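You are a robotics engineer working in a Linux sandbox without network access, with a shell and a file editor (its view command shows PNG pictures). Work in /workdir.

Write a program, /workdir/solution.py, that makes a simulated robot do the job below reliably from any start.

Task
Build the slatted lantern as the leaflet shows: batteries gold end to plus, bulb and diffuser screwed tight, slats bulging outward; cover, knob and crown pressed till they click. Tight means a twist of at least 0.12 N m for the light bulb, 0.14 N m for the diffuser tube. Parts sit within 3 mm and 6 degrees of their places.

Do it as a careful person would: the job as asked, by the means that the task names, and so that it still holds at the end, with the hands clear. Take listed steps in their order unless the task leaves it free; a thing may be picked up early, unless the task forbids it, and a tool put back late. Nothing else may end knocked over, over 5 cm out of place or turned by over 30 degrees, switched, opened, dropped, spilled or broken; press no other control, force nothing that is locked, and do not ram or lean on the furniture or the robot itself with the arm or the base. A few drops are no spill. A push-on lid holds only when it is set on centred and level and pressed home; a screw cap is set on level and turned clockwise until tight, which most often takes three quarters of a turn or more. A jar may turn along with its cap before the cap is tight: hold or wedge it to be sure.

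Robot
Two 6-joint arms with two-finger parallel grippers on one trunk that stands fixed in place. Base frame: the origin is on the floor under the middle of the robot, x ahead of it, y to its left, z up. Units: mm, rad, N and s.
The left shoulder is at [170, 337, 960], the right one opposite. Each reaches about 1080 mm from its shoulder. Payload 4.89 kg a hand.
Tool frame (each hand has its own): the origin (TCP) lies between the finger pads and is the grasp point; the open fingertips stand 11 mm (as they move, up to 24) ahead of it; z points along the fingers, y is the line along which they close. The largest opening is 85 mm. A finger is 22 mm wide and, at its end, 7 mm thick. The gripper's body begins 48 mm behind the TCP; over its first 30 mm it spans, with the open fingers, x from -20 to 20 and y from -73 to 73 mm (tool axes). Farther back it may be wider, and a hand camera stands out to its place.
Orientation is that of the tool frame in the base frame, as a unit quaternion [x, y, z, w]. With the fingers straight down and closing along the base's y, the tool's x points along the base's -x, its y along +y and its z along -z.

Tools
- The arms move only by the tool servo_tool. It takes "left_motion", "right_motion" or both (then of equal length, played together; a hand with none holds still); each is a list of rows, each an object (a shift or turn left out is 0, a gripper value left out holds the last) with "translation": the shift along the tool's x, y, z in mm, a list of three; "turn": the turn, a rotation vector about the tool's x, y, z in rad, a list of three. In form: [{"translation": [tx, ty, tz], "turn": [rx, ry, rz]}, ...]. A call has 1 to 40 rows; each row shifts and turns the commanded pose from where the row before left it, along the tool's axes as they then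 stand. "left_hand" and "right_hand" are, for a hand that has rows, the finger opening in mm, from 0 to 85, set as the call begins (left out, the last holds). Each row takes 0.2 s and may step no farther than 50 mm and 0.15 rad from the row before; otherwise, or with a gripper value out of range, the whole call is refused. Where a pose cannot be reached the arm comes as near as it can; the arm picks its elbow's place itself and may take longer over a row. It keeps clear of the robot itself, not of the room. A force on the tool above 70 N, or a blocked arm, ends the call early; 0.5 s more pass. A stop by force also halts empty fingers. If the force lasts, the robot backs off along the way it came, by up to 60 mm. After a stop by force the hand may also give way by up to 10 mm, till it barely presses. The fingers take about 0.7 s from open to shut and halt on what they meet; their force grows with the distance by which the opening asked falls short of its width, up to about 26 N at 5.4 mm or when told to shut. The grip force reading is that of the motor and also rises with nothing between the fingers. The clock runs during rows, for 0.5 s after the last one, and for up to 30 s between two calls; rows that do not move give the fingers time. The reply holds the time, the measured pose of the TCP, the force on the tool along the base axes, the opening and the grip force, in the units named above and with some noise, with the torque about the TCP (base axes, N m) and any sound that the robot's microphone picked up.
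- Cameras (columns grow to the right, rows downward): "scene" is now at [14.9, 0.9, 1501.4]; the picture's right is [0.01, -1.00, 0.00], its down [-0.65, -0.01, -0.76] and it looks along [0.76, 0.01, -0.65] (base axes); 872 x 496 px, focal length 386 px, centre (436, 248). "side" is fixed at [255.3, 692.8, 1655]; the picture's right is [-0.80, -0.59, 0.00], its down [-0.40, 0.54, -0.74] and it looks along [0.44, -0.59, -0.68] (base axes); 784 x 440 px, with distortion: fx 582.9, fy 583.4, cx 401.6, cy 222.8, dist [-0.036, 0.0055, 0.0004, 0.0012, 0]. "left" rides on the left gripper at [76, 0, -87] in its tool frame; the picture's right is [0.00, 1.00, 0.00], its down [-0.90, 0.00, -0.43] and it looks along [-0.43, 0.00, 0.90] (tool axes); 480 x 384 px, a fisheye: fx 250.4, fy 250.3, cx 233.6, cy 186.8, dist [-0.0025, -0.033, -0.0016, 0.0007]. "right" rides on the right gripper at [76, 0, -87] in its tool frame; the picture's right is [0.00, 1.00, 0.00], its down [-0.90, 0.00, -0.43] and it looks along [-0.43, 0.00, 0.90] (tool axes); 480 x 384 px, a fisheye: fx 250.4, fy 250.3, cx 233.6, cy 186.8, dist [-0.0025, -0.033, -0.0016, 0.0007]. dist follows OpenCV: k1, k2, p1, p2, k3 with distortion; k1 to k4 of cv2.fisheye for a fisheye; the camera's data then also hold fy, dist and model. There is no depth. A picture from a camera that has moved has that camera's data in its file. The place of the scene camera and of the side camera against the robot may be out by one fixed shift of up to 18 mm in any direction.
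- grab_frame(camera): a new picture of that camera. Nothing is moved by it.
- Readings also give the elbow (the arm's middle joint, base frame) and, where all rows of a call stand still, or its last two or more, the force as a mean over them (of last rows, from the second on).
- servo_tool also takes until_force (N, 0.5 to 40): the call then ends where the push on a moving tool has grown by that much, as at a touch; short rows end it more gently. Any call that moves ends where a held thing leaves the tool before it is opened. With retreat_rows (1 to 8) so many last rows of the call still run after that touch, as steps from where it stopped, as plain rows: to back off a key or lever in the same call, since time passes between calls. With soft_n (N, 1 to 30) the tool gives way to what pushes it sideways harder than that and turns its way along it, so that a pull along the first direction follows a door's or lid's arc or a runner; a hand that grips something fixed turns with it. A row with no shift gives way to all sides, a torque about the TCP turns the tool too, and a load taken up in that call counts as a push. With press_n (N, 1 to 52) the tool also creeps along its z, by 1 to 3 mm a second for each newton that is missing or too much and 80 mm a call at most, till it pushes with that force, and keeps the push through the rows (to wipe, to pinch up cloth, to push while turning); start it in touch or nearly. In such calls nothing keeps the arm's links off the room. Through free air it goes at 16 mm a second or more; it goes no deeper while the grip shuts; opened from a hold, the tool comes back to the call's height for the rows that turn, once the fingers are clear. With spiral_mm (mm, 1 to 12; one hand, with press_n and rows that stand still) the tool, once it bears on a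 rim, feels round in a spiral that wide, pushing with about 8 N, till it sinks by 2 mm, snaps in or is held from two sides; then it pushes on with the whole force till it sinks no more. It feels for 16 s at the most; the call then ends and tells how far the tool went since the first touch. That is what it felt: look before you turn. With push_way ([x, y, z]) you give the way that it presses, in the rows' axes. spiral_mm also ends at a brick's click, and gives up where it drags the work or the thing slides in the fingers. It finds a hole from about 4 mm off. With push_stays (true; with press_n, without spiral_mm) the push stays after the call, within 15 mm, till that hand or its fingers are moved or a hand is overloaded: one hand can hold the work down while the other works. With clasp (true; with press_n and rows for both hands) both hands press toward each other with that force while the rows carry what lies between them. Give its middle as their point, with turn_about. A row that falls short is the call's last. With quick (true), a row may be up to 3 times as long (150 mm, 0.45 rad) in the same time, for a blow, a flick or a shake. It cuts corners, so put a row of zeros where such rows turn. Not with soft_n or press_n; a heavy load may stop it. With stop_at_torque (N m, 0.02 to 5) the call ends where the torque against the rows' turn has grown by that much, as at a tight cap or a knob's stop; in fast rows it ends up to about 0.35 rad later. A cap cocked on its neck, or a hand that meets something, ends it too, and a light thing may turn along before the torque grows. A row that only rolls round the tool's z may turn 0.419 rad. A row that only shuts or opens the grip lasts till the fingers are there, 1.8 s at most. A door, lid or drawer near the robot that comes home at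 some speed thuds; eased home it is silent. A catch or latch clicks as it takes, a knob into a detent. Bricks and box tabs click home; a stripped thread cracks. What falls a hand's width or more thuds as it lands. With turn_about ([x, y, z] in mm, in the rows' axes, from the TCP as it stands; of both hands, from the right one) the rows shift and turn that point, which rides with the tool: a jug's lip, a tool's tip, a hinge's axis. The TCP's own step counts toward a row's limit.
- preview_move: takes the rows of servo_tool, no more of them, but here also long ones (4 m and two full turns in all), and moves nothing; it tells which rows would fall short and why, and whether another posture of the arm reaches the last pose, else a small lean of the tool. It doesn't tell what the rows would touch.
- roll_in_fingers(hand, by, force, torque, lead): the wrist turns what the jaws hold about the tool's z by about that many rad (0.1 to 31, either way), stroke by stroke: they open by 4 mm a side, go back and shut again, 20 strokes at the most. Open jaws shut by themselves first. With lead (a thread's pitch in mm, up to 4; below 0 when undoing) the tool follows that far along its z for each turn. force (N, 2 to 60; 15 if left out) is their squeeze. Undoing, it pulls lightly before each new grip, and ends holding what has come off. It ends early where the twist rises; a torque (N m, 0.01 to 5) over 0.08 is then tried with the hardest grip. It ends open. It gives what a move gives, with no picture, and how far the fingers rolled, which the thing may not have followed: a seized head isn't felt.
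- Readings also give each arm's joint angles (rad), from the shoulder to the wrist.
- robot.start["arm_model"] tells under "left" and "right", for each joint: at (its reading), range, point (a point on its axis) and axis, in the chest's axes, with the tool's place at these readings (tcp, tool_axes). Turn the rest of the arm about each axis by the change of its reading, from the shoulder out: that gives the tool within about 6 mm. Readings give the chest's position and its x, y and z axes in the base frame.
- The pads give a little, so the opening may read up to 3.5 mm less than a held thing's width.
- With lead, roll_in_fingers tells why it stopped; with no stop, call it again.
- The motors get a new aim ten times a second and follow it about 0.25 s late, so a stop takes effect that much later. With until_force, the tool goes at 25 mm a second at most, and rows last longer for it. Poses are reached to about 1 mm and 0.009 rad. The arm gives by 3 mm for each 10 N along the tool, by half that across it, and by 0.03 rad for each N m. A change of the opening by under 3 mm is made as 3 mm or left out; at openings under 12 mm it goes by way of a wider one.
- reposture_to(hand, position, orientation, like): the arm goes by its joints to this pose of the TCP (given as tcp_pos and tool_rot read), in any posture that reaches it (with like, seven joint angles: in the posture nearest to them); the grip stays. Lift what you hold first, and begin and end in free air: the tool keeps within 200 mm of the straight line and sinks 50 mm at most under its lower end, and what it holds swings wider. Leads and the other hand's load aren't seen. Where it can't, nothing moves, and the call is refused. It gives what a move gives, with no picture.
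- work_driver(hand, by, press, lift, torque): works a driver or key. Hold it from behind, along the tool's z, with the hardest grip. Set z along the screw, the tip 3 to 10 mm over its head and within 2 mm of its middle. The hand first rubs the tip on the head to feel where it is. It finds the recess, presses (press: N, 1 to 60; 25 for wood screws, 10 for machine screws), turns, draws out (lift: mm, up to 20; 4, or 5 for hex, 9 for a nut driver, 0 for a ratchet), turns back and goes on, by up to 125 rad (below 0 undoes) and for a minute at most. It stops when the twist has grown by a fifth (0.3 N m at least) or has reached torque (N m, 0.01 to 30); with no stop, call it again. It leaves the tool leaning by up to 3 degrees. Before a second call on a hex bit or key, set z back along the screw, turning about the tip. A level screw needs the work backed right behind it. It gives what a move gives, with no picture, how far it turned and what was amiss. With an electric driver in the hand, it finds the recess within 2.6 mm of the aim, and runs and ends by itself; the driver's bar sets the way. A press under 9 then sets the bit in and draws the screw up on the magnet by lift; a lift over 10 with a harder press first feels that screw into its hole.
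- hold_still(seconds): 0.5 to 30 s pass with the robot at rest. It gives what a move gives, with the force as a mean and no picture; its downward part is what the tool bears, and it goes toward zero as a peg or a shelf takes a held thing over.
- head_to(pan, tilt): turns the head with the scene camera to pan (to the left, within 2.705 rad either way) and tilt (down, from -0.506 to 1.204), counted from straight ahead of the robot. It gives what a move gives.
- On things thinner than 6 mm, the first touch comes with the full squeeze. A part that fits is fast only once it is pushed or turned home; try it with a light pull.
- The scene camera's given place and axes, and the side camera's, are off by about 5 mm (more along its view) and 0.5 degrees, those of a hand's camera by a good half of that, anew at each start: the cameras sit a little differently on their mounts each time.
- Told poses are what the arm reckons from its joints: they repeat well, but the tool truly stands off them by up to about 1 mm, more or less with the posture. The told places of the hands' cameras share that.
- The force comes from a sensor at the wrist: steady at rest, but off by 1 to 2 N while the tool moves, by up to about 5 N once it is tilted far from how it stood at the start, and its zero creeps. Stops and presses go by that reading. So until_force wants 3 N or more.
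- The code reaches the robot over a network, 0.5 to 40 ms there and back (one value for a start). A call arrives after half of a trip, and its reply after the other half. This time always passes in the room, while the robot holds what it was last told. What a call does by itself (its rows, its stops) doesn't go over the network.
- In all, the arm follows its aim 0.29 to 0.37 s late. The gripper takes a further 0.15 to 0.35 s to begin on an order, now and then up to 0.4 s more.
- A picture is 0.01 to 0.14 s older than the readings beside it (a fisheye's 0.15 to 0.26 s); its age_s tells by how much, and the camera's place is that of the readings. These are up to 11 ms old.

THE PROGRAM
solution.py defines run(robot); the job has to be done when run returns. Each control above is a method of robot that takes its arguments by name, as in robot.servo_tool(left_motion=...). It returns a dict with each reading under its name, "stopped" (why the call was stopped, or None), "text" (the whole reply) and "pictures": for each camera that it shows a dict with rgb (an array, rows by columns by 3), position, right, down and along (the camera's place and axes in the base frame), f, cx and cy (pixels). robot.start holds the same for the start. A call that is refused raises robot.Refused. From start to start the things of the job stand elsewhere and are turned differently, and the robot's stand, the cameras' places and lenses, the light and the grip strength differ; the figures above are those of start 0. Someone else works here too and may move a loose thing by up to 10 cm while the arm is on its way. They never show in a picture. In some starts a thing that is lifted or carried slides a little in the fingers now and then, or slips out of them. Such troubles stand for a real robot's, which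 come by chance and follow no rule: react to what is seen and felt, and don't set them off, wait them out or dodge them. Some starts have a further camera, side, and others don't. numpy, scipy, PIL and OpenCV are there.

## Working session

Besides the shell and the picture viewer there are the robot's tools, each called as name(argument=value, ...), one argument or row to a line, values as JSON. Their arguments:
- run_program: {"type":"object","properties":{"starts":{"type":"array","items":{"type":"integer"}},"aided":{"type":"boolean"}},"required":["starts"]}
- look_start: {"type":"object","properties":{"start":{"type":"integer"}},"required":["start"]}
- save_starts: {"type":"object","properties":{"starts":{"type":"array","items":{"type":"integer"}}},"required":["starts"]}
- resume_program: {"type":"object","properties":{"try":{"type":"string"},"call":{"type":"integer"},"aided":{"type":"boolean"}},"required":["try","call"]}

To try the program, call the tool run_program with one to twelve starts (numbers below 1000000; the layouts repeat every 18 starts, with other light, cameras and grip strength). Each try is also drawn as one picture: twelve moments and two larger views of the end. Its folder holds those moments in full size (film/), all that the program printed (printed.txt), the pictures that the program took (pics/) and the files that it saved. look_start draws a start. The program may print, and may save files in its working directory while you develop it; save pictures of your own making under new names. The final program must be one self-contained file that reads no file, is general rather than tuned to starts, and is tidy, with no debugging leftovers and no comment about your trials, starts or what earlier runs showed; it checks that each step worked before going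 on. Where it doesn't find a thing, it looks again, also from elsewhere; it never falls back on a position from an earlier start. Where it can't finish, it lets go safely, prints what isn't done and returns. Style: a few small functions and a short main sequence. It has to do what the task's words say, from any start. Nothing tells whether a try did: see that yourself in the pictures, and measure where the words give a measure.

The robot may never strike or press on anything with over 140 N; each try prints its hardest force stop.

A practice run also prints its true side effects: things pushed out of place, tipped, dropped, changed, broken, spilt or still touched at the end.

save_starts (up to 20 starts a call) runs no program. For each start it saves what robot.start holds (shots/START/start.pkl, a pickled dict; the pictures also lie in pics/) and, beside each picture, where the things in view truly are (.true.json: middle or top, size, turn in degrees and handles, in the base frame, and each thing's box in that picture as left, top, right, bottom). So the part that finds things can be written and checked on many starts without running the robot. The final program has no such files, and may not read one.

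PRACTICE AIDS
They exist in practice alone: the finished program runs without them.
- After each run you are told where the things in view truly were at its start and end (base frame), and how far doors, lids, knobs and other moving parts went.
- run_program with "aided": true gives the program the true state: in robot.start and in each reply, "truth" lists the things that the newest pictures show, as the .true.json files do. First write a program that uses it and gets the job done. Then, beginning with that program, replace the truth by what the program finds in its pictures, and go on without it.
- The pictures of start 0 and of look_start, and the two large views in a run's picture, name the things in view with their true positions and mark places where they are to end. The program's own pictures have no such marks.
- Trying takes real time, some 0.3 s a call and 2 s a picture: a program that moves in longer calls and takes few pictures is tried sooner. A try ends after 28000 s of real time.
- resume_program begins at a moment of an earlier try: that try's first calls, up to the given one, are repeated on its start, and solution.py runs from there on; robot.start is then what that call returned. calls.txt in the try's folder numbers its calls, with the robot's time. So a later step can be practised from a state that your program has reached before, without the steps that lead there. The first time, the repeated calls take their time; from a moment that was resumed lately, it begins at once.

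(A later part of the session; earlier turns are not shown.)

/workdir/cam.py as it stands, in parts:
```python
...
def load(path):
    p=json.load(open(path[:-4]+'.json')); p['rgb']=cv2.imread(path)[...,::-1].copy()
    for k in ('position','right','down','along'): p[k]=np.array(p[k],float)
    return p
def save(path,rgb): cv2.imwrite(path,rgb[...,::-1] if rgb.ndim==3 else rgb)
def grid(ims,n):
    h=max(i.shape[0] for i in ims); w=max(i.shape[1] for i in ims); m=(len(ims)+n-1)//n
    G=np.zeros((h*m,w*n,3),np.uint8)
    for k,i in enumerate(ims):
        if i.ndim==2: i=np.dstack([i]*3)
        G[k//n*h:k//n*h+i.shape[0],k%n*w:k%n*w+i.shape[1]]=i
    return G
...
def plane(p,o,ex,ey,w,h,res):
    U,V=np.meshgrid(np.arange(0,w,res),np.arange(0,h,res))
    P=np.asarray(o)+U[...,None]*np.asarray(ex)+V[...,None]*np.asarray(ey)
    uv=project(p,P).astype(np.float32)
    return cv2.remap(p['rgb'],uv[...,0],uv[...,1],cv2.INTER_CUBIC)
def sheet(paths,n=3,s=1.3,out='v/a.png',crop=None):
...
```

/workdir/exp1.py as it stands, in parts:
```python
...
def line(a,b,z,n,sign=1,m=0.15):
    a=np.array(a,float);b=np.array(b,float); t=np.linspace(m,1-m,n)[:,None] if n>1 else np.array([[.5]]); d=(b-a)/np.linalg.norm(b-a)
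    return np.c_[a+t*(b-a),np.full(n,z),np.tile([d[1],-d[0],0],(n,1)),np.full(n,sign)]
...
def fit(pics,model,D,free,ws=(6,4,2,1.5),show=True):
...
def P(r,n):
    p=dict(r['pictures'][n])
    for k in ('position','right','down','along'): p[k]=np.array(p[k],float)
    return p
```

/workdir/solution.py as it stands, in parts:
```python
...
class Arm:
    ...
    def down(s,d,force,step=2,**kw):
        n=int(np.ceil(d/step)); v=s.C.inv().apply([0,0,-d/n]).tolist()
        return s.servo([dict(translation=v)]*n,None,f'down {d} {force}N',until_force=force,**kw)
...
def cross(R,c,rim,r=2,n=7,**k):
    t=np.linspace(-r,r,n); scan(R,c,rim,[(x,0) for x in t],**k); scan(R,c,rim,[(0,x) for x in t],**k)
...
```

resume_program(
  try="009_start1",
  call=370,
  aided=true,
)

```text
start 1: the program ran to its end; ended at 719 s after 56 calls; force stops 0; side effects: sl slat is still touched; picture: runs/010_start1/film.png
truly, at the start (base frame, mm): lantern base middle [730.0, -42.0, 773.0], turned -94.0 degrees; pale slat middle [779.0, 277.0, 816.0], turned 180.0 degrees; dark slat middle [779.0, 147.0, 816.0], turned -180.0 degrees; pale slat middle [779.0, 235.0, 816.0], turned -180.0 degrees; dark slat middle [779.0, 103.0, 816.0], turned -180.0 degrees; pale slat middle [779.0, 191.0, 816.0], turned -180.0 degrees; dark slat middle [679.0, 277.0, 816.0], turned 180.0 degrees; pale slat middle [679.0, 189.0, 816.0], turned 180.0 degrees; dark slat middle [679.0, 235.0, 816.0], turned -180.0 degrees; pale slat middle [679.0, 103.0, 816.0], turned -180.0 degrees; dark slat middle [679.0, 145.0, 816.0], turned 180.0 degrees; reflector ring middle [693.0, -230.0, 750.0], turned -90.0 degrees; lantern battery middle [679.0, -414.0, 751.0], turned -90.0 degrees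; lantern battery middle [629.0, -414.0, 751.0], turned -90.0 degrees; battery cover middle [674.0, -304.0, 754.0], turned 38.0 degrees; dimmer knob middle [630.0, -230.0, 752.0], turned -90.0 degrees
truly, at the end (base frame, mm): lantern base middle [731.0, -44.0, 773.0], turned -93.0 degrees; pale slat middle [779.0, 278.0, 815.0], turned 180.0 degrees; dark slat middle [779.0, 146.0, 815.0], turned -180.0 degrees; pale slat middle [779.0, 234.0, 815.0], turned -180.0 degrees; dark slat middle [779.0, 102.0, 815.0], turned -180.0 degrees; pale slat middle [779.0, 190.0, 815.0], turned -180.0 degrees; dark slat middle [679.0, 278.0, 815.0], turned 180.0 degrees; pale slat middle [679.0, 190.0, 815.0], turned 180.0 degrees; dark slat middle [679.0, 234.0, 815.0], turned -180.0 degrees; pale slat middle [782.0, 14.0, 839.0], turned 69.0 degrees; dark slat middle [679.0, 146.0, 815.0], turned 180.0 degrees; reflector ring middle [759.0, -45.0, 794.0], turned -90.0 degrees; battery cover middle [652.0, -11.0, 770.0], turned 87.0 degrees; dimmer knob middle [647.0, -89.0, 769.0], turned -94.0 degrees; light bulb middle [759.0, -45.0, 823.0], turned 60.0 degrees; diffuser tube middle [759.0, -45.0, 840.0], turned 46.0 degrees
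r turn [758.7 -44.2 915. ] rot [ 0.003 -0.003 -0.998]  F [2.9 0.4 3.2] Tz 0.03 w 56.1 t 597.1 
r turn [759.1 -44.4 914.8] rot [ 0.005 -0.007 -1.004]  F [2.4 0.5 5.2] Tz 0.05 w 56.1 t 598.8 
r turn [759.1 -44.5 914.4] rot [ 0.    -0.009 -0.997]  F [ 1.9 -0.8  5.2] Tz 0.03 w 56.1 t 600.6 
r turn [759.  -44.5 913.9] rot [-0.    -0.002 -1.002]  F [ 2.3 -1.7  5.5] Tz 0.03 w 56.1 t 602.2 
r turn [758.9 -44.4 913.4] rot [-1.000e-03 -2.000e-03 -1.003e+00]  F [-1.  -2.1  3.4] Tz 0.04 w 56.1 t 603.9 
r roll_in_fingers{'by': 14, 'force': 20, 'torque': 0.2, 'lead': 3} [759.4 -44.9 910.7] rot [ 0.003 -0.01   0.   ] the twist at the wrist rose to the torque asked for F [ 0.2  0.2 -0.3] Tz 0.0 w 69.9 t 652.1 {'fingers roll': '7.383', 'strokes': '5'}
   truth [('rn base', [731.0, -44.0, 773.0], -93.0, 0), ('er tube', [759.0, -45.0, 840.0], 51.0, 0)]
r regrip [759.4 -44.9 910.8] rot [ 0.003 -0.01   0.   ]  F [ 0.1  0.4 -0.3] Tz -0.01 w 55.6 t 654.2 
r turn [759.4 -44.9 910.8] rot [ 0.001 -0.01  -0.   ] stopped in row 4 (right hand): the torque grew by the amount asked; th F [ 0.2  0.5 -0.8] Tz -0.21 w 55.6 t 656.1 
   truth [('rn base', [731.0, -44.0, 773.0], -93.0, 0), ('er tube', [759.0, -45.0, 840.0], 46.0, 0)]
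   truth [('rn base', [731.0, -44.0, 773.0], -93.0, 0), ('le slat', [779.0, 277.0, 816.0], 180.0, 1), ('rk slat', [779.0, 147.0, 816.0], -180.0, 1), ('le slat', [779.0, 235.0, 816.0], -180.0, 1), ('rk slat', [779.0, 103.0, 816.0], -180.0, 1), ('le slat', [779.0, 191.0, 816.0], -180.0, 1), ('rk slat', [679.0, 277.0, 816.0], 180.0, 1), ('le slat', [679.0, 189.0, 816.0], 180.0, 1), ('rk slat', [679.0, 235.0, 816.0], -180.0, 1), ('le slat', [679.0, 103.0, 816.0], -180.0, 1), ('rk slat', [679.0, 145.0, 816.0], 180.0, 1)]
n 702 mad 0.376 {'x': 759.24, 'y': -44.85, 'a': -0.0517, 'zd': 778.98}
n 663 mad 0.197 {'x': 759.25, 'y': -44.79, 'a': -0.0528, 'zd': 721.05, 'm0': 1.22, 'm1': -22.75, 'm2': 43.38, 'm3': 0.0035, 'm4': 0.002, 'm5': -0.0009}
l picked [689.6 102.9 872.3] rot [-0.002 -0.002  0.002]  F [ 0.   0.6 -0.2] Tz 0.03 w 4.8 t 698.7 
l down 14 3N [778.1   4.  898.3] rot [0.002 0.001 0.004]  F [ 0.4  0.7 -0.2] Tz 0.03 w 4.8 t 719.2 
[777.83503821   3.56561137 912.        ]
```

```bash
cd /workdir && ls runs/010_start1/pics | grep png | tr '\n' ' '; head -3 runs/010_start1/calls.txt; tail -3 runs/010_start1/calls.txt; python3 -c "
from cam import *
import glob
fs=sorted(glob.glob('runs/010_start1/pics/*_right.png'))[-3:]+sorted(glob.glob('runs/010_start1/pics/*_left.png'))[-9:]
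sheet(fs,4,1,'v/a.png')
"
```

```text
424_right.png 430_right.png 433_right.png 439_right.png 441_left.png 443_left.png 445_left.png 447_left.png 449_left.png 451_left.png 453_left.png 456_left.png 461_left.png 464_left.png 466_left.png 468_left.png 470_left.png 476_left.png 480_left.png 482_left.png 1 1.9 s servo_tool
2 5.0 s servo_tool
3 6.1 s servo_tool
424 715.8 s grab_frame
425 719.2 s servo_tool
426 719.2 s grab_frame
```

View /workdir/v/a.png

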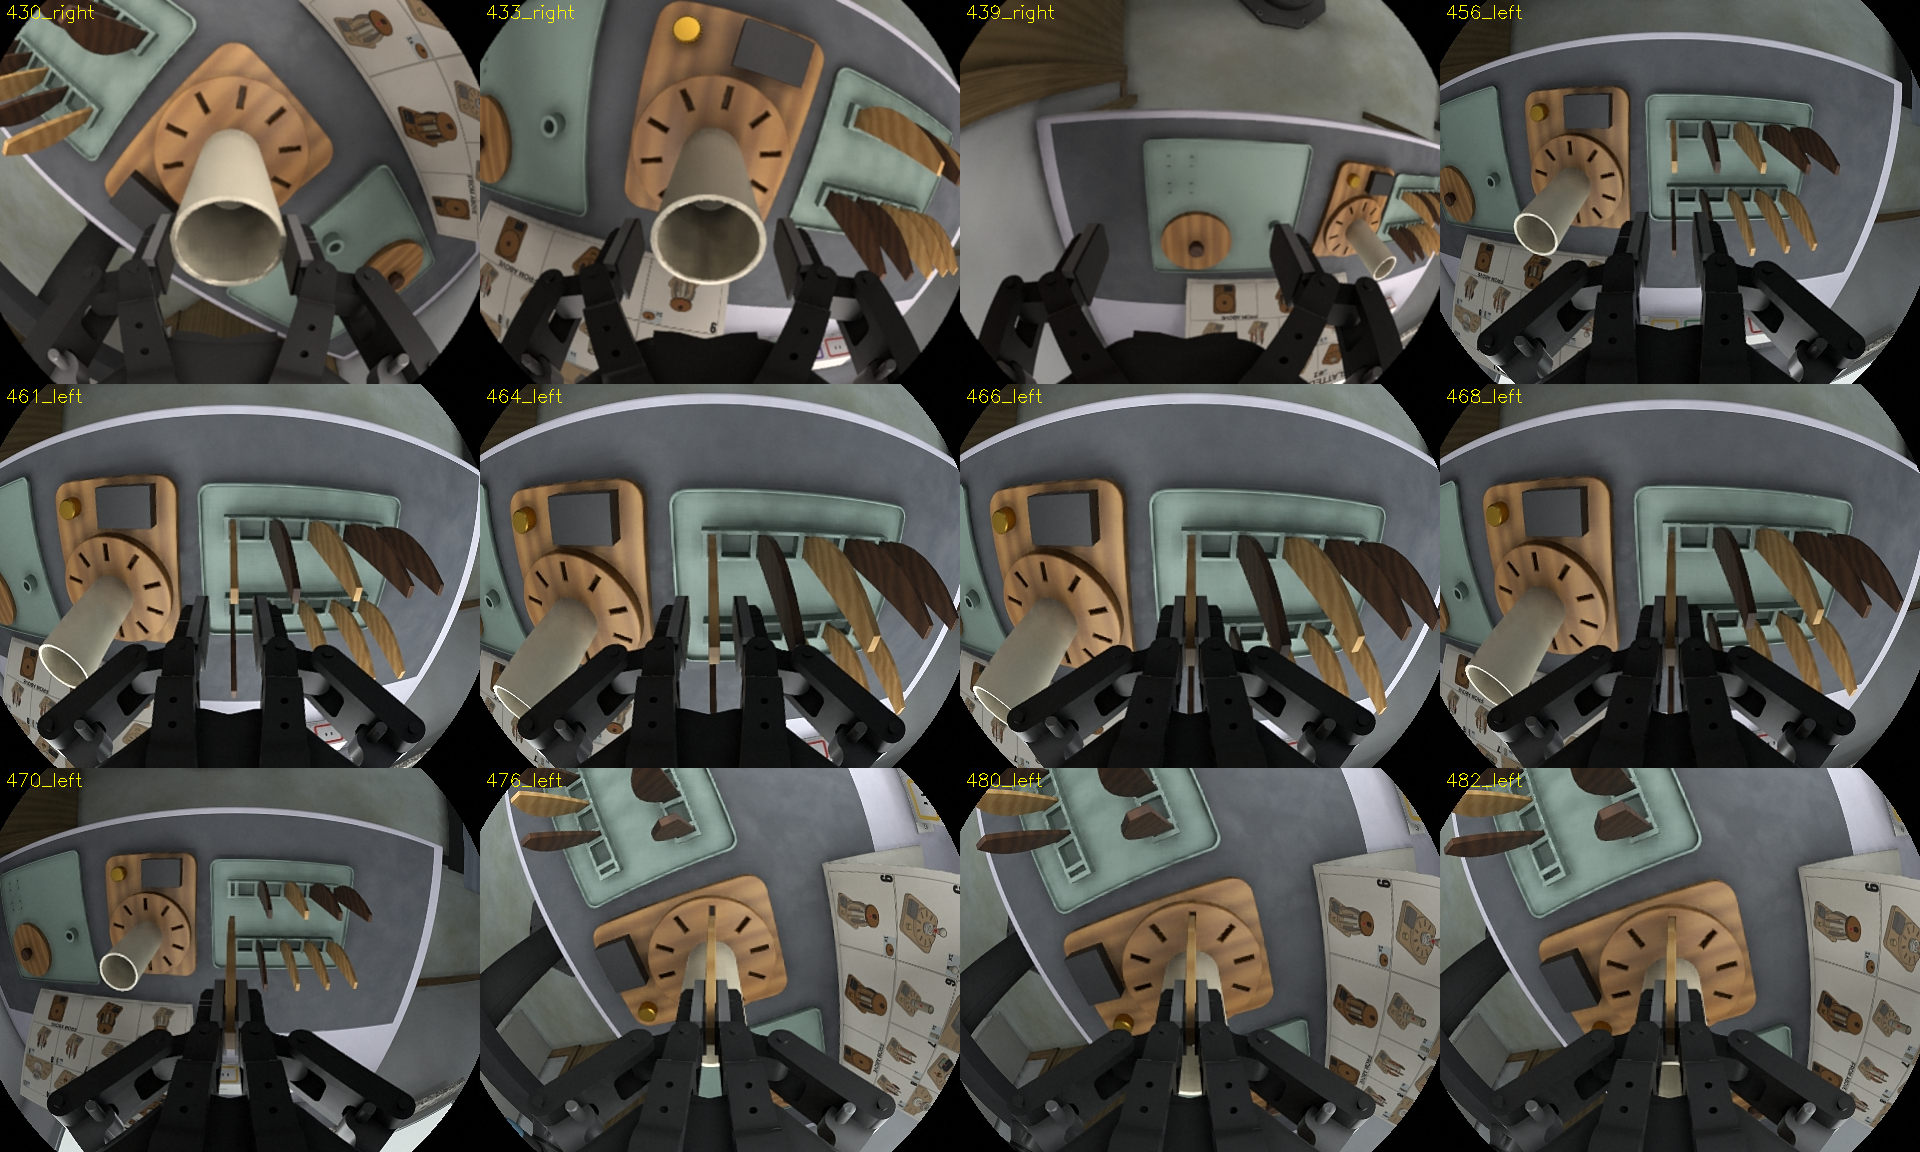

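```bash
cd /workdir
python3 - <<'E'
import json,glob,numpy as np
for s in range(18):
    T={}
    for f in glob.glob(f'/workdir/shots/{s}/pics/*.true.json'):
        for t in json.load(open(f)): T[(t['name'],tuple(t['centre']))]=t
    T=list(T.values()); g=lambda n:[t for t in T if n in t['name']]
    b=g('base')[0]; a=np.radians(b['yaw']+90); ax=np.array(b['centre'][:2])+30*np.array([np.cos(a),np.sin(a)])
    k=g('knob'); k=np.array(k[0]['centre'][:2]) if k else np.array([0,0]); S=np.array([t['centre'][:2] for t in g('slat')])
    dl=lambda p:np.hypot(*(np.array(p)-[60,420]).T); dr=lambda p:np.hypot(*(np.array(p)-[60,-420]).T)
    print(s,'axis',ax.round(),'a',round(np.degrees(a)),'edge',k[0]-92,'gap',k[1]+45,S[:,1].min()-45,'L/R to axis',dl(ax).round(),dr(ax).round(),'slat max',dl(S+[11,0]).max().round(),len(S),'tube',dr(k+[205,-4]).round(),'crown',dr(k+[166,-154]).round(),'bulb',dr(k+[131,0]).round())
E
python3 -c "
from cam import *
sheet(['runs/009_start1/pics/422_right.png','runs/010_start1/pics/424_right.png','runs/010_start1/pics/430_right.png'],3,1,'v/a.png')"
```

```text
Traceback (most recent call last):
  File "<stdin>", line 5, in <module>
TypeError: string indices must be integers, not 'str'
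```

View /workdir/v/a.png

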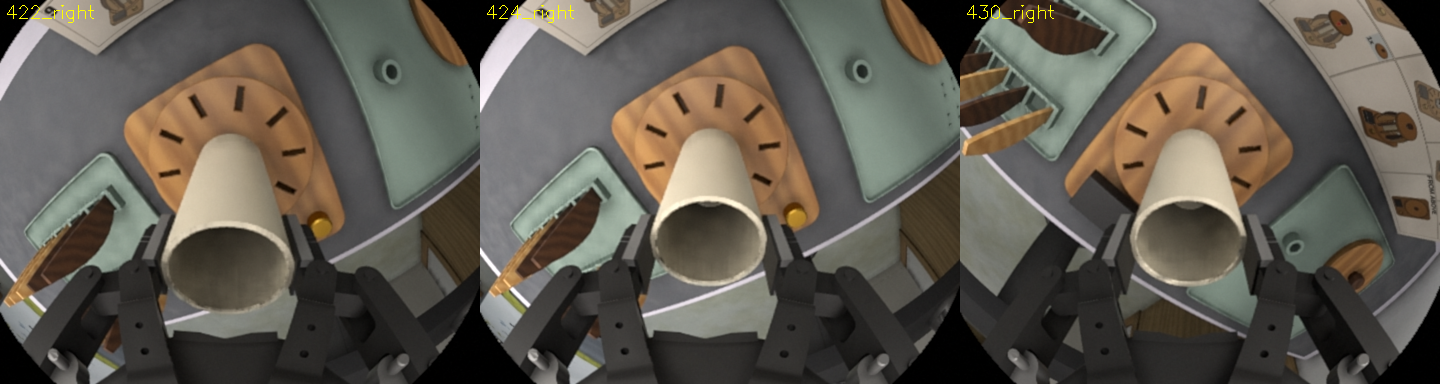

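```bash
cd /workdir && cat > lay.py <<'E'
import json,glob,numpy as np
def truth(s):
    T={}
    for f in glob.glob(f'/workdir/shots/{s}/pics/*.true.json'):
        j=json.load(open(f))
        for t in (j if isinstance(j,list) else j['things']): T[(t['name'],tuple(t['centre']))]=t
    return list(T.values())
if __name__=='__main__':
  for s in range(18):
    T=truth(s); g=lambda n:[t for t in T if n in t['name']]
    b=g('base')[0]; a=np.radians(b['yaw']+90); ax=np.array(b['centre'][:2])+30*np.array([np.cos(a),np.sin(a)])
    k=g('knob'); k=np.array(k[0]['centre'][:2]) if k else np.array([0,0]); S=np.array([t['centre'][:2] for t in g('slat')])
    dl=lambda p:np.hypot(*(np.array(p)-[60,420]).T); dr=lambda p:np.hypot(*(np.array(p)-[60,-420]).T)
    print(s,'axis',ax.round(),'a',round(np.degrees(a)),'edge',k[0]-92,'gap',k[1]+45,S[:,1].min()-45,'L/R to axis',dl(ax).round(),dr(ax).round(),'slat max',dl(S+[11,0]).max().round(),len(S),'tube',dr(k+[205,-4]).round(),'crown',dr(k+[166,-154]).round(),'bulb',dr(k+[131,0]).round())
E
python3 lay.py; cat truthdump.py | head -20
```

```text
0 axis [864.  58.] a -1 edge 642.0 gap -87.0 164.0 L/R to axis 882.0 936.0 slat max 838.0 10 tube 924.0 crown 851.0 bulb 855.0
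1 axis [760. -44.] a -4 edge 538.0 gap -185.0 58.0 L/R to axis 840.0 794.0 slat max 796.0 10 tube 797.0 crown 737.0 bulb 726.0
2 axis [776.  -3.] a 3 edge 538.0 gap -135.0 99.0 L/R to axis 832.0 828.0 slat max 758.0 10 tube 810.0 crown 741.0 bulb 741.0
3 axis [921.  50.] a -3 edge 688.0 gap -85.0 155.0 L/R to axis 937.0 981.0 slat max 894.0 10 tube 968.0 crown 896.0 bulb 899.0
4 axis [874.  12.] a 4 edge 640.0 gap -143.0 108.0 L/R to axis 910.0 922.0 slat max 872.0 10 tube 906.0 crown 842.0 bulb 836.0
5 axis [754.  -6.] a 180 edge 638.0 gap -135.0 101.0 L/R to axis 814.0 808.0 slat max 846.0 10 tube 906.0 crown 840.0 bulb 836.0
6 axis [905.   5.] a 4 edge 688.0 gap -135.0 112.0 L/R to axis 941.0 946.0 slat max 887.0 10 tube 955.0 crown 890.0 bulb 884.0
7 axis [812.  63.] a 1 edge 638.0 gap -85.0 161.0 L/R to axis 833.0 893.0 slat max 835.0 10 tube 921.0 crown 847.0 bulb 852.0
8 axis [830.   3.] a 4 edge 645.0 gap -138.0 105.0 L/R to axis 876.0 879.0 slat max 842.0 10 tube 912.0 crown 847.0 bulb 842.0
9 axis [848.  -3.] a -1 edge 638.0 gap -135.0 135.0 L/R to axis 894.0 892.0 slat max 862.0 10 tube 906.0 crown 840.0 bulb 836.0
10 axis [844.  59.] a -1 edge 637.0 gap -85.0 163.0 L/R to axis 863.0 919.0 slat max 843.0 10 tube 920.0 crown 846.0 bulb 851.0
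11 axis [767.  46.] a -2 edge 538.0 gap -85.0 178.0 L/R to axis 800.0 847.0 slat max 737.0 10 tube 826.0 crown 748.0 bulb 759.0
12 axis [871.  62.] a 3 edge 638.0 gap -85.0 166.0 L/R to axis 887.0 943.0 slat max 833.0 10 tube 921.0 crown 847.0 bulb 852.0
13 axis [928. -37.] a -1 edge 690.0 gap -178.0 71.0 L/R to axis 981.0 949.0 slat max 916.0 10 tube 947.0 crown 889.0 bulb 875.0
14 axis [825.  40.] a 0 edge 588.0 gap -85.0 178.0 L/R to axis 854.0 893.0 slat max 787.0 10 tube 873.0 crown 798.0 bulb 805.0
15 axis [866.  50.] a -1 edge 635.0 gap -88.0 175.0 L/R to axis 887.0 933.0 slat max 834.0 10 tube 917.0 crown 844.0 bulb 848.0
16 axis [845.  52.] a -5 edge 642.0 gap -81.0 166.0 L/R to axis 867.0 916.0 slat max 840.0 10 tube 926.0 crown 852.0 bulb 857.0
17 axis [864.  55.] a 4 edge 638.0 gap -85.0 176.0 L/R to axis 883.0 934.0 slat max 838.0 10 tube 921.0 crown 847.0 bulb 852.0
import json,glob,pickle
for i in range(18):
    T={}
    for f in glob.glob(f'shots/{i}/pics/*.true.json'):
        for t in json.load(open(f))['things']:
            T[(t['name'],tuple(t['centre']))]=t
    d=pickle.load(open(f'shots/{i}/start.pkl','rb'))
    print('==',i,list(d['pictures']),d['left_tcp_pos'],d['right_tcp_pos'],d['head pan, tilt'],d['chest position'], d['pictures']['scene']['f'],d['pictures']['left']['f'])
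    sl=[t for t in T.values() if 'slat' in t['name']]
    print('   slats',' '.join(f"{t['name'][0]}({t['centre'][0]:.0f},{t['centre'][1]:.0f},{t['yaw']:.0f})" for t in sorted(sl,key=lambda t:t['centre'])), sl[0]['size'],sl[0]['foot_top_z'])
    print('  ','; '.join(f"{t['name'].split()[-1]} {[int(x) for x in t['centre']]} {[int(x) for x in t['size']]} y{t['yaw']:.0f}" for k,t in sorted(T.items()) if 'slat' not in t['name']))
```

```bash
cd /workdir && python3 - <<'E'
import pickle,numpy as np
d=pickle.load(open('shots/0/start.pkl','rb'))
for s in('left','right'):
    m=d['arm_model'][s]
    print(s,{k:v for k,v in m.items() if k!='joints'})
    for j in m['joints']: print('  ',j)
print([k for k in d]); print({k:v for k,v in d['pictures']['left'].items() if k!='rgb'})
print([ (round(pickle.load(open(f'shots/{i}/start.pkl','rb'))['pictures']['left']['f']), pickle.load(open(f'shots/{i}/start.pkl','rb'))['pictures']['left'].get('model')) for i in range(18)])
E
python3 -c "
from cam import *
p=load('runs/010_start1/pics/464_left.png'); q=load('runs/010_start1/pics/461_left.png')
import glob
ims=[]
for f in ['464_left','443_left','445_left','453_left']:
    p=load(f'runs/010_start1/pics/{f}.png'); print(p['position'])
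    im=plane(p,[640,190 if f=='464_left' else 103,900],[1,0,0],[0,0,-1],80,165,.2)
    for z in range(750,900,10): cv2.line(im,(0,(900-z)*5),(8,(900-z)*5),(255,255,0))
    for x in range(650,720,10): cv2.line(im,((x-640)*5,0),((x-640)*5,10),(255,255,0))
    ims.append(im)
save('v/a.png',grid(ims,4))"
```

```text
left {'at': [-0.9252, -0.25639, 0.0, 2.16578, 1.90887, 1.57097, -0.9245], 'range': [[-2.96706, 2.96706], [-1.65806, 1.95477], [0.0, 0.0], [0.03491, 2.86234], [-1.15192, 4.76475], [-2.96706, 2.96706], [-3.05433, 3.05433]], 'point': [[60.0, 420.0, 0.0], [170.2, 337.0, 0.0], [170.2, 337.0, 0.0], [0.7, 329.7, 411.1], [223.2, 625.0, 280.9], [324.7, 548.6, 280.9], [384.8, 628.4, 180.9]], 'axis': [[0.0, 0.0, -1.0], [-0.7987, 0.6017, 0.0], [0.0, 0.0, 0.0], [-0.7987, 0.6017, 0.0], [0.7987, -0.6017, 0.0], [0.6017, 0.7987, -0.0005], [0.0004, 0.0003, 1.0]], 'slides': [False, False, False, False, False, False, False], 'tcp': [384.7, 628.4, 38.8], 'tool_axes': [[-1.0, -0.0006, 0.0004], [-0.0006, 1.0, -0.0003], [-0.0004, -0.0003, -1.0]]}
[613.3 102.7 960.3]
[ 754.1   31.7 1086.9]
[ 753.7   75.3 1047.3]
[ 754.1 -120.9 1127.1]Traceback (most recent call last):
  File "<stdin>", line 6, in <module>
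KeyError: 'joints'
```

View /workdir/v/a.png

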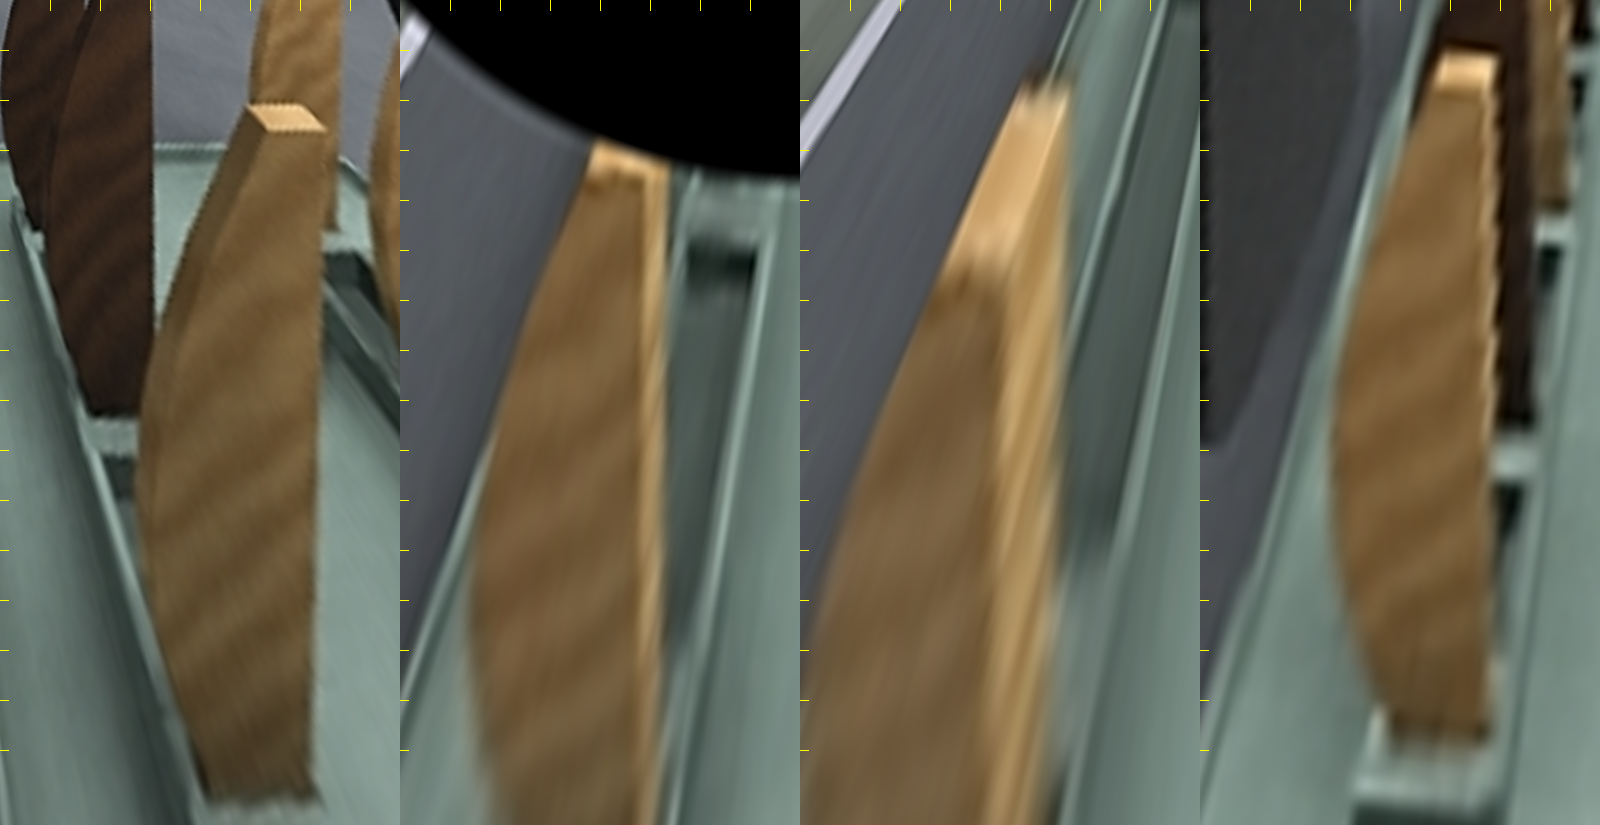

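```bash
mkdir -p /workdir/src && cd /workdir && cat > src/a_arm.py <<'E'
"""Builds the slatted lantern: the right hand fits the parts from the tray, the left hand the slats.

Lengths are in mm, angles in rad. Every place is measured with the hand cameras just before it is used.
"""
import cv2
import numpy as np
from scipy.ndimage import map_coordinates
from scipy.optimize import least_squares
from scipy.spatial.transform import Rotation as Rot

PI = np.pi
UP = np.array([0., 0., 1.])
TCP = np.zeros(3)
CAMERA = np.array([76., 0., -87.])
DOWN = Rot.from_quat([0, 1, 0, 0])


class Trouble(Exception):
    """A step did not work."""


def vec(*parts):
    return np.hstack(parts).astype(float)


def norm(v):
    return np.linalg.norm(v, axis=-1)


def heading(angle):
    return vec(np.cos(angle), np.sin(angle), 0)


def nearest(angle, to, period=2 * PI):
    """The angle, give or take whole periods, that lies nearest to another."""
    return angle + period * np.round((to - angle) / period)


def attitude(yaw, tilt=(0, 0)):
    """A turn about the vertical, then a tilt by a level rotation vector."""
    return Rot.from_rotvec(vec(tilt, 0)) * Rot.from_rotvec(yaw * UP)


# ---------------------------------------------------------------- the arms

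class Arm:
    """One arm. Its poses are a point that rides with the tool (tip), a yaw and a tilt from fingers-down."""

    def __init__(self, robot, name):
        self.robot, self.name, self.side = robot, name, 1 if name == 'left' else -1
        self.root = vec(robot.start['arm_model'][name]['point'][0]) + robot.start['chest position']
        self.mount = np.zeros(6)
        self.read(robot.start)
        self.aim = self.p, self.R

    def read(self, reply):
        self.p, self.R = vec(reply[self.name + '_tcp_pos']), Rot.from_quat(reply[self.name + '_tool_rot'])
        self.force, self.twist = vec(reply[self.name + '_wrist_force']), reply[self.name + '_ft_torque'][2]
        self.opening, self.joints = reply[self.name + '_opening'], reply[self.name + '_joint angles']
        self.stopped, self.heard = reply.get('stopped') or '', str(reply.get('heard') or '')

    def at(self, tip=TCP):
        return self.p + self.R.apply(tip)

    def angles(self):
        """Yaw and tilt of the aim; the yaw is counted on as the last joint is wound."""
        fingers = self.aim[1].apply(UP)
        tilt = np.cross(-UP, fingers)[:2] / np.sinc(np.arccos(min(-fingers[2], 1)) / PI)
        yaw = (attitude(0, tilt).inv() * self.aim[1] * DOWN.inv()).as_rotvec()[2]
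        return nearest(yaw, self.side * (self.joints[6] - self.joints[0])), tilt

    def azimuth(self, wrist):
        x, y = (wrist[:2] - self.root[:2])
        return np.arctan2(y, x) + self.side * np.arcsin(134 / np.hypot(x, y))

    def spare(self, p, R=DOWN):
        """How much reach is left at a pose of the TCP."""
        fingers = R.apply(UP)
        wrist = p - 242 * fingers
        across = heading(self.azimuth(wrist) + PI / 2)
        link = np.cross(fingers, across)
        return 817 - norm(np.cross(wrist - 100 * link / norm(link) - self.root, across))

    def leaning(self, point, yaw, tilt=(0, 0), tip=TCP, margin=6):
        """The tilt, leant outward about the tip as far as is needed to reach the point."""
        outward = heading(self.azimuth(point) - PI / 2)[:2]
        for lean in np.arange(0, .8, .01):
            R = attitude(yaw, tilt + lean * outward) * DOWN
            if self.spare(point - R.apply(tip), R) > margin:
                return tilt + lean * outward
        raise Trouble(f'{np.round(point)} is out of the {self.name} arm\'s reach')

    def servo(self, rows, opening=None, **options):
        if opening is not None:
            options[self.name + '_hand'] = opening
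        reply = self.robot.servo_tool(**{self.name + '_motion': rows}, **options)
        self.read(reply)
        p, R = self.aim
        for row in rows:
            p, R = p + R.apply(row.get('translation', TCP)), R * Rot.from_rotvec(row.get('turn', TCP))
        lost = self.stopped or 'press_n' in options or 'out of reach' in reply['text']
        self.aim = (self.p, self.R) if lost else (p, R)

    def rows(self, point, yaw, tilt, tip, step):
        """Rows that take the tip along a straight line."""
        start, end = vec(self.aim[0] + self.aim[1].apply(tip), *self.angles()), vec(point, yaw, tilt)
        count = int(max(norm((end - start)[:3]) / step, norm((end - start)[3:]) / .14)) + 1
        while True:
            rows, (p, R) = [], self.aim
            for s in np.linspace(start, end, count + 1)[1:]:
                S = attitude(s[3], self.leaning(s[:3], s[3], s[4:], tip)) * DOWN
                q = s[:3] - S.apply(tip)
                rows.append(dict(translation=R.inv().apply(q - p).tolist(), turn=(R.inv() * S).as_rotvec().tolist()))
                p, R = q, S
            if all(norm(row['translation']) < 48 and norm(row['turn']) < .145 for row in rows):
                return rows
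            count += 1 + count // 5

    def move(self, point, yaw=None, tilt=(0, 0), tip=TCP, opening=None, step=45, rest=0):
        rows = self.rows(point, self.angles()[0] if yaw is None else yaw, tilt, tip, step) + [{}] * rest
        for i in range(0, len(rows), 40):
            self.servo(rows[i:i + 40], opening)
            if self.stopped:
                raise Trouble(f'the {self.name} hand was stopped: {self.stopped}')

    def shift(self, by, opening=None, step=45, rest=0, **options):
        """Shifts the tool without turning it; the options are those of servo_tool."""
        count = int(norm(by) / step) + 1
        row = dict(translation=self.aim[1].inv().apply(vec(by) / count).tolist())
        self.servo([row] * count + [{}] * rest, opening, **options)

    def settle(self, point, yaw, tilt=(0, 0), tip=TCP, opening=None):
        """Moves in free air, and corrects by the readings until the tip is at the point."""
        self.move(point, yaw, tilt, tip, opening, rest=2)
        if (self.R.inv() * self.aim[1]).magnitude() > .008:
            self.aim = self.p, self.R
            self.move(point, yaw, tilt, tip, rest=2)
        for _ in range(4):
            miss = point - self.at(tip)
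            if norm(miss * [1, 1, .4]) < .3:
                break
            self.shift(miss, rest=2)
        self.aim = self.p + self.R.apply(tip) - self.aim[1].apply(tip), self.aim[1]

    def grip(self, opening):
        self.servo([{}], opening)
E
cat > run.py <<'E'
from scipy.spatial.transform import Rotation
def show(A,w): print(A.name[0],w,A.p.round(1),np.round(A.angles()[0],2),'F',A.force,'Tz',A.twist,'w',A.opening,A.stopped[:50],A.heard)
def pic(A): return A.robot.grab_frame(camera=A.name)
def tr(r,names): print('   truth',[(t['name'][:4],t['centre'],t['yaw'],t['tilt']) for t in r['truth'] if any(n in t['name'] for n in names) and abs(t['centre'][1]+45)<90])
def run(robot):
    R=Arm(robot,'right'); L=Arm(robot,'left')
    R.read(robot.roll_in_fingers(hand='right',by=14,force=20,torque=.2,lead=3)); R.aim=R.p,R.R; show(R,'rolled')
    R.grip(85); R.shift(UP*60); R.move(vec(600,-380,1000),0); tr(pic(R),['tube','base'])
    L.move(vec(650,100,1080),0); pics=[]
    for yaw,x,y,z in ((-1.5,760,-44,1000),(-3,790,-44,960),(0,730,-44,960),(1.5,760,-74,960)):
        L.move(vec(x,y,z),yaw,rest=4); pics.append(P(pic(L),'left'))
    D=dict(x=759,y=-44,a=-.055,zd=777.4,m0=1.64,m1=.73,m2=-4,m3=0,m4=0,m5=-.0013)
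    D,m=fit(pics,slots,D,['x','y','a','zd'],(5,4))
    D,m=fit(pics,slots,D,['x','y','a','m0','m1','m3','m4','m5'],(3,2,1.5,1.5))
    S=[(679,102),(679,190),(779,190),(779,234),(779,278),(679,146),(679,234),(679,278),(779,102),(779,146)]
    tip=vec(0,0,129)
    for n,((x,y),k) in enumerate(zip(S,(0,8,2,6,4,9,7,1,3,5))):
        L.move(vec(x+11,y,1000),0,opening=20); L.settle(vec(x+11,y,905),0); L.shift(-32*UP,step=16,rest=2); L.grip(0); 
        L.shift(25*UP,step=10); L.move(vec(x+11,y,925),0,tip=tip)
        an=D['a']+k*np.pi/5; c=vec(D['x']+51.8*np.cos(an),D['y']+51.8*np.sin(an),925); yaw=an-PI
        L.move(c,yaw,tip=tip); c[2]=850; L.move(c,yaw,tip=tip); c[2]=780; L.settle(c,yaw,tip=tip); pic(L)
        if n in(0,3):
            for ax,ts in ((heading(an),(-3,-2,-1.3,1.3,2,3)),(heading(an+PI/2),(-2.5,-1.6,-.8,.8,1.6,2.5))):
                out=[]
                for t in ts:
                    L.settle(c+ax*t,yaw,tip=tip); e=(L.at(tip)-c)@ax; F0=L.force
                    L.shift(-7*UP,step=1.5,rest=2); out.append(f"{e:.1f}: z{L.at(tip)[2]:.1f} F{(L.force-F0)@ax:.1f},{(L.force-F0)[2]:.1f}"); L.shift(7*UP,step=3)
                print(' scan',' | '.join(out))
            L.settle(c,yaw,tip=tip); pic(L)
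        L.shift(-22*UP,step=2,until_force=6); show(L,f'slat {k} foot {L.at(tip)[2]:.1f}')
        if n<3: L.shift(-5*UP,step=1,until_force=15); show(L,f'  more foot {L.at(tip)[2]:.1f}')
        L.grip(16); L.shift(45*UP,step=20); r=pic(L)
        L.move(vec(L.p[:2],1000))
    tr(r,['slat','base'])
    L.move(vec(620,120,980),.8,(0,0),rest=4); pic(L); L.move(vec(550,350,1050),0)
    R.move(vec(797,-384,900),0,opening=60); R.settle(vec(797,-384,810),0); R.shift(-24*UP,step=12,rest=2); R.grip(0); show(R,'crown'); pic(R)
    R.shift(20*UP,step=10); R.move(vec(790,-384,990)); pic(R); R.move(vec(759.4,-44.9,990)); R.settle(vec(759.4,-44.9,965),0); pic(R)
    R.shift(-30*UP,step=2,until_force=5); show(R,'touch'); tr(pic(R),['crown','slat'])
    R.shift(-15*UP,step=1,until_force=20); show(R,'press'); tr(pic(R),['crown','slat'])
    R.grip(60); R.shift(40*UP); tr(pic(R),['crown','slat'])
E
cat src/a_arm.py exp1.py run.py > solution.py; python3 - <<'E'
import pickle,types,numpy as np,time
from solution import *
d=pickle.load(open('shots/0/start.pkl','rb')); r=types.SimpleNamespace(start=d)
for n in('left','right'):
    A=Arm(r,n); print(A.angles(),A.spare(A.p,A.R),A.azimuth(A.p),A.joints, 817-np.sqrt(425**2+392**2+2*425*392*np.cos(A.joints[3])))
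t=time.time(); print(len(A.rows(vec(980,-140,900),2,(0,0),vec(0,0,129),45)),time.time()-t, A.leaning(vec(980,-140,900),2,(0,0),vec(0,0,129)))
E
```

```text
(np.float64(0.0), array([ 0., -0.])) 433.0935236241197 0.9259124473967734 [-0.925, -0.257, 0.0, 2.166, 1.909, 1.571, -0.925] 432.98009754922714
(np.float64(0.0), array([ 0.002, -0.   ])) 240.42554666816056 0.21345602856100546 [0.213, 0.201, 0.0, 1.576, 1.777, 1.569, 0.213] 240.32405641206185
19 0.014335870742797852 [ 0.04033516 -0.25685224]
```

resume_program(
  try="009_start1",
  call=370,
  aided=true,
)

```text
start 1: the program ran to its end; ended at 1249 s after 417 calls; force stops 0; side effects: none; picture: runs/011_start1/film.png
truly, at the start (base frame, mm): lantern base middle [730.0, -42.0, 773.0], turned -94.0 degrees; pale slat middle [779.0, 277.0, 816.0], turned 180.0 degrees; dark slat middle [779.0, 147.0, 816.0], turned -180.0 degrees; pale slat middle [779.0, 235.0, 816.0], turned -180.0 degrees; dark slat middle [779.0, 103.0, 816.0], turned -180.0 degrees; pale slat middle [779.0, 191.0, 816.0], turned -180.0 degrees; dark slat middle [679.0, 277.0, 816.0], turned 180.0 degrees; pale slat middle [679.0, 189.0, 816.0], turned 180.0 degrees; dark slat middle [679.0, 235.0, 816.0], turned -180.0 degrees; pale slat middle [679.0, 103.0, 816.0], turned -180.0 degrees; dark slat middle [679.0, 145.0, 816.0], turned 180.0 degrees; reflector ring middle [693.0, -230.0, 750.0], turned -90.0 degrees; lantern battery middle [679.0, -414.0, 751.0], turned -90.0 degrees; lantern battery middle [629.0, -414.0, 751.0], turned -90.0 degrees; battery cover middle [674.0, -304.0, 754.0], turned 38.0 degrees; dimmer knob middle [630.0, -230.0, 752.0], turned -90.0 degrees
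truly, at the end (base frame, mm): lantern base middle [731.0, -44.0, 773.0], turned -93.0 degrees; pale slat middle [710.0, -5.0, 831.0], turned 141.0 degrees; dark slat middle [696.0, -40.0, 832.0], turned 177.0 degrees; pale slat middle [706.0, -79.0, 831.0], turned -148.0 degrees; dark slat middle [742.0, 16.0, 831.0], turned 105.0 degrees; pale slat middle [781.0, 14.0, 831.0], turned 69.0 degrees; dark slat middle [811.0, -11.0, 831.0], turned 33.0 degrees; pale slat middle [775.0, -106.0, 831.0], turned -76.0 degrees; dark slat middle [736.0, -104.0, 831.0], turned -111.0 degrees; pale slat middle [822.0, -48.0, 831.0], turned -3.0 degrees; dark slat middle [808.0, -85.0, 831.0], turned -40.0 degrees; battery cover middle [651.0, -12.0, 770.0], turned 87.0 degrees; dimmer knob middle [647.0, -89.0, 769.0], turned -93.0 degrees; diffuser tube middle [759.0, -45.0, 840.0], turned 10.0 degrees; lantern crown middle [759.0, -45.0, 917.0], turned -90.0 degrees; lantern leaflet middle [1012.0, -197.0, 873.0], turned -92.0 degrees
d): the force on the too 
l slat 1 foot 760.0 [803.6 -16.9 889. ] -2.58 F [-0.7  2.2  3.8] Tz 0.06 w 4.8  
l slat 3 foot 775.3 [747.3   4.8 904.3] -1.33 F [-0.1  0.4  1.1] Tz 0.03 w 4.8 stopped in row 6 (left hand): the force on the too 
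l slat 5 foot 759.9 [707.5 -40.6 888.9] -0.07 F [-0.9 -1.   4.5] Tz 0.05 w 4.8  
   truth [('lant', [731.0, -44.0, 773.0], -93.0, 0), ('pale', [710.0, -5.0, 831.0], 141.0, 0), ('dark', [696.0, -40.0, 832.0], 177.0, 2), ('pale', [706.0, -79.0, 831.0], -148.0, 0), ('dark', [742.0, 16.0, 831.0], 105.0, 0), ('pale', [781.0, 14.0, 831.0], 69.0, 0), ('dark', [811.0, -11.0, 831.0], 33.0, 0), ('pale', [775.0, -106.0, 831.0], -76.0, 0), ('dark', [736.0, -104.0, 831.0], -111.0, 0), ('pale', [822.0, -48.0, 831.0], -3.0, 0), ('dark', [808.0, -85.0, 831.0], -40.0, 0)]
r crown [ 797.  -383.1  786.3] 0.0 F [ 0.   1.1 -0.1] Tz 0.0 w 29.6  
r touch [759.2 -45.  943.9] -0.0 F [ 1.8  0.1 -0.5] Tz 0.0 w 29.6 stopped in row 14 (right hand): the force on the t 
   truth [('pale', [710.0, -5.0, 831.0], 141.0, 0), ('dark', [696.0, -40.0, 832.0], 177.0, 2), ('pale', [706.0, -79.0, 831.0], -148.0, 0), ('dark', [742.0, 16.0, 831.0], 105.0, 0), ('pale', [781.0, 14.0, 831.0], 69.0, 0), ('dark', [811.0, -11.0, 831.0], 33.0, 0), ('pale', [775.0, -106.0, 831.0], -76.0, 0), ('dark', [736.0, -104.0, 831.0], -111.0, 0), ('pale', [822.0, -48.0, 831.0], -3.0, 0), ('dark', [808.0, -85.0, 831.0], -40.0, 0), ('lant', [757.0, -45.0, 921.0], -90.0, 2)]
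r press [760.7 -44.7 939.8] -0.0 F [ 2.6 -0.5 18.4] Tz 0.01 w 29.6  
   truth [('pale', [710.0, -5.0, 831.0], 141.0, 0), ('dark', [696.0, -40.0, 832.0], 177.0, 2), ('pale', [706.0, -79.0, 831.0], -148.0, 0), ('dark', [742.0, 16.0, 831.0], 105.0, 0), ('pale', [781.0, 14.0, 831.0], 69.0, 0), ('dark', [811.0, -11.0, 831.0], 33.0, 0), ('pale', [775.0, -106.0, 831.0], -76.0, 0), ('dark', [736.0, -104.0, 831.0], -111.0, 0), ('pale', [822.0, -48.0, 831.0], -3.0, 0), ('dark', [808.0, -85.0, 831.0], -40.0, 0), ('lant', [759.0, -45.0, 919.0], -90.0, 5)]
   truth [('pale', [710.0, -5.0, 831.0], 141.0, 0), ('dark', [696.0, -40.0, 832.0], 177.0, 2), ('pale', [706.0, -79.0, 831.0], -148.0, 0), ('dark', [742.0, 16.0, 831.0], 105.0, 0), ('pale', [781.0, 14.0, 831.0], 69.0, 0), ('dark', [811.0, -11.0, 831.0], 33.0, 0), ('pale', [775.0, -106.0, 831.0], -76.0, 0), ('dark', [736.0, -104.0, 831.0], -111.0, 0), ('pale', [822.0, -48.0, 831.0], -3.0, 0), ('dark', [808.0, -85.0, 831.0], -40.0, 0), ('lant', [759.0, -45.0, 917.0], -90.0, 0)]
```

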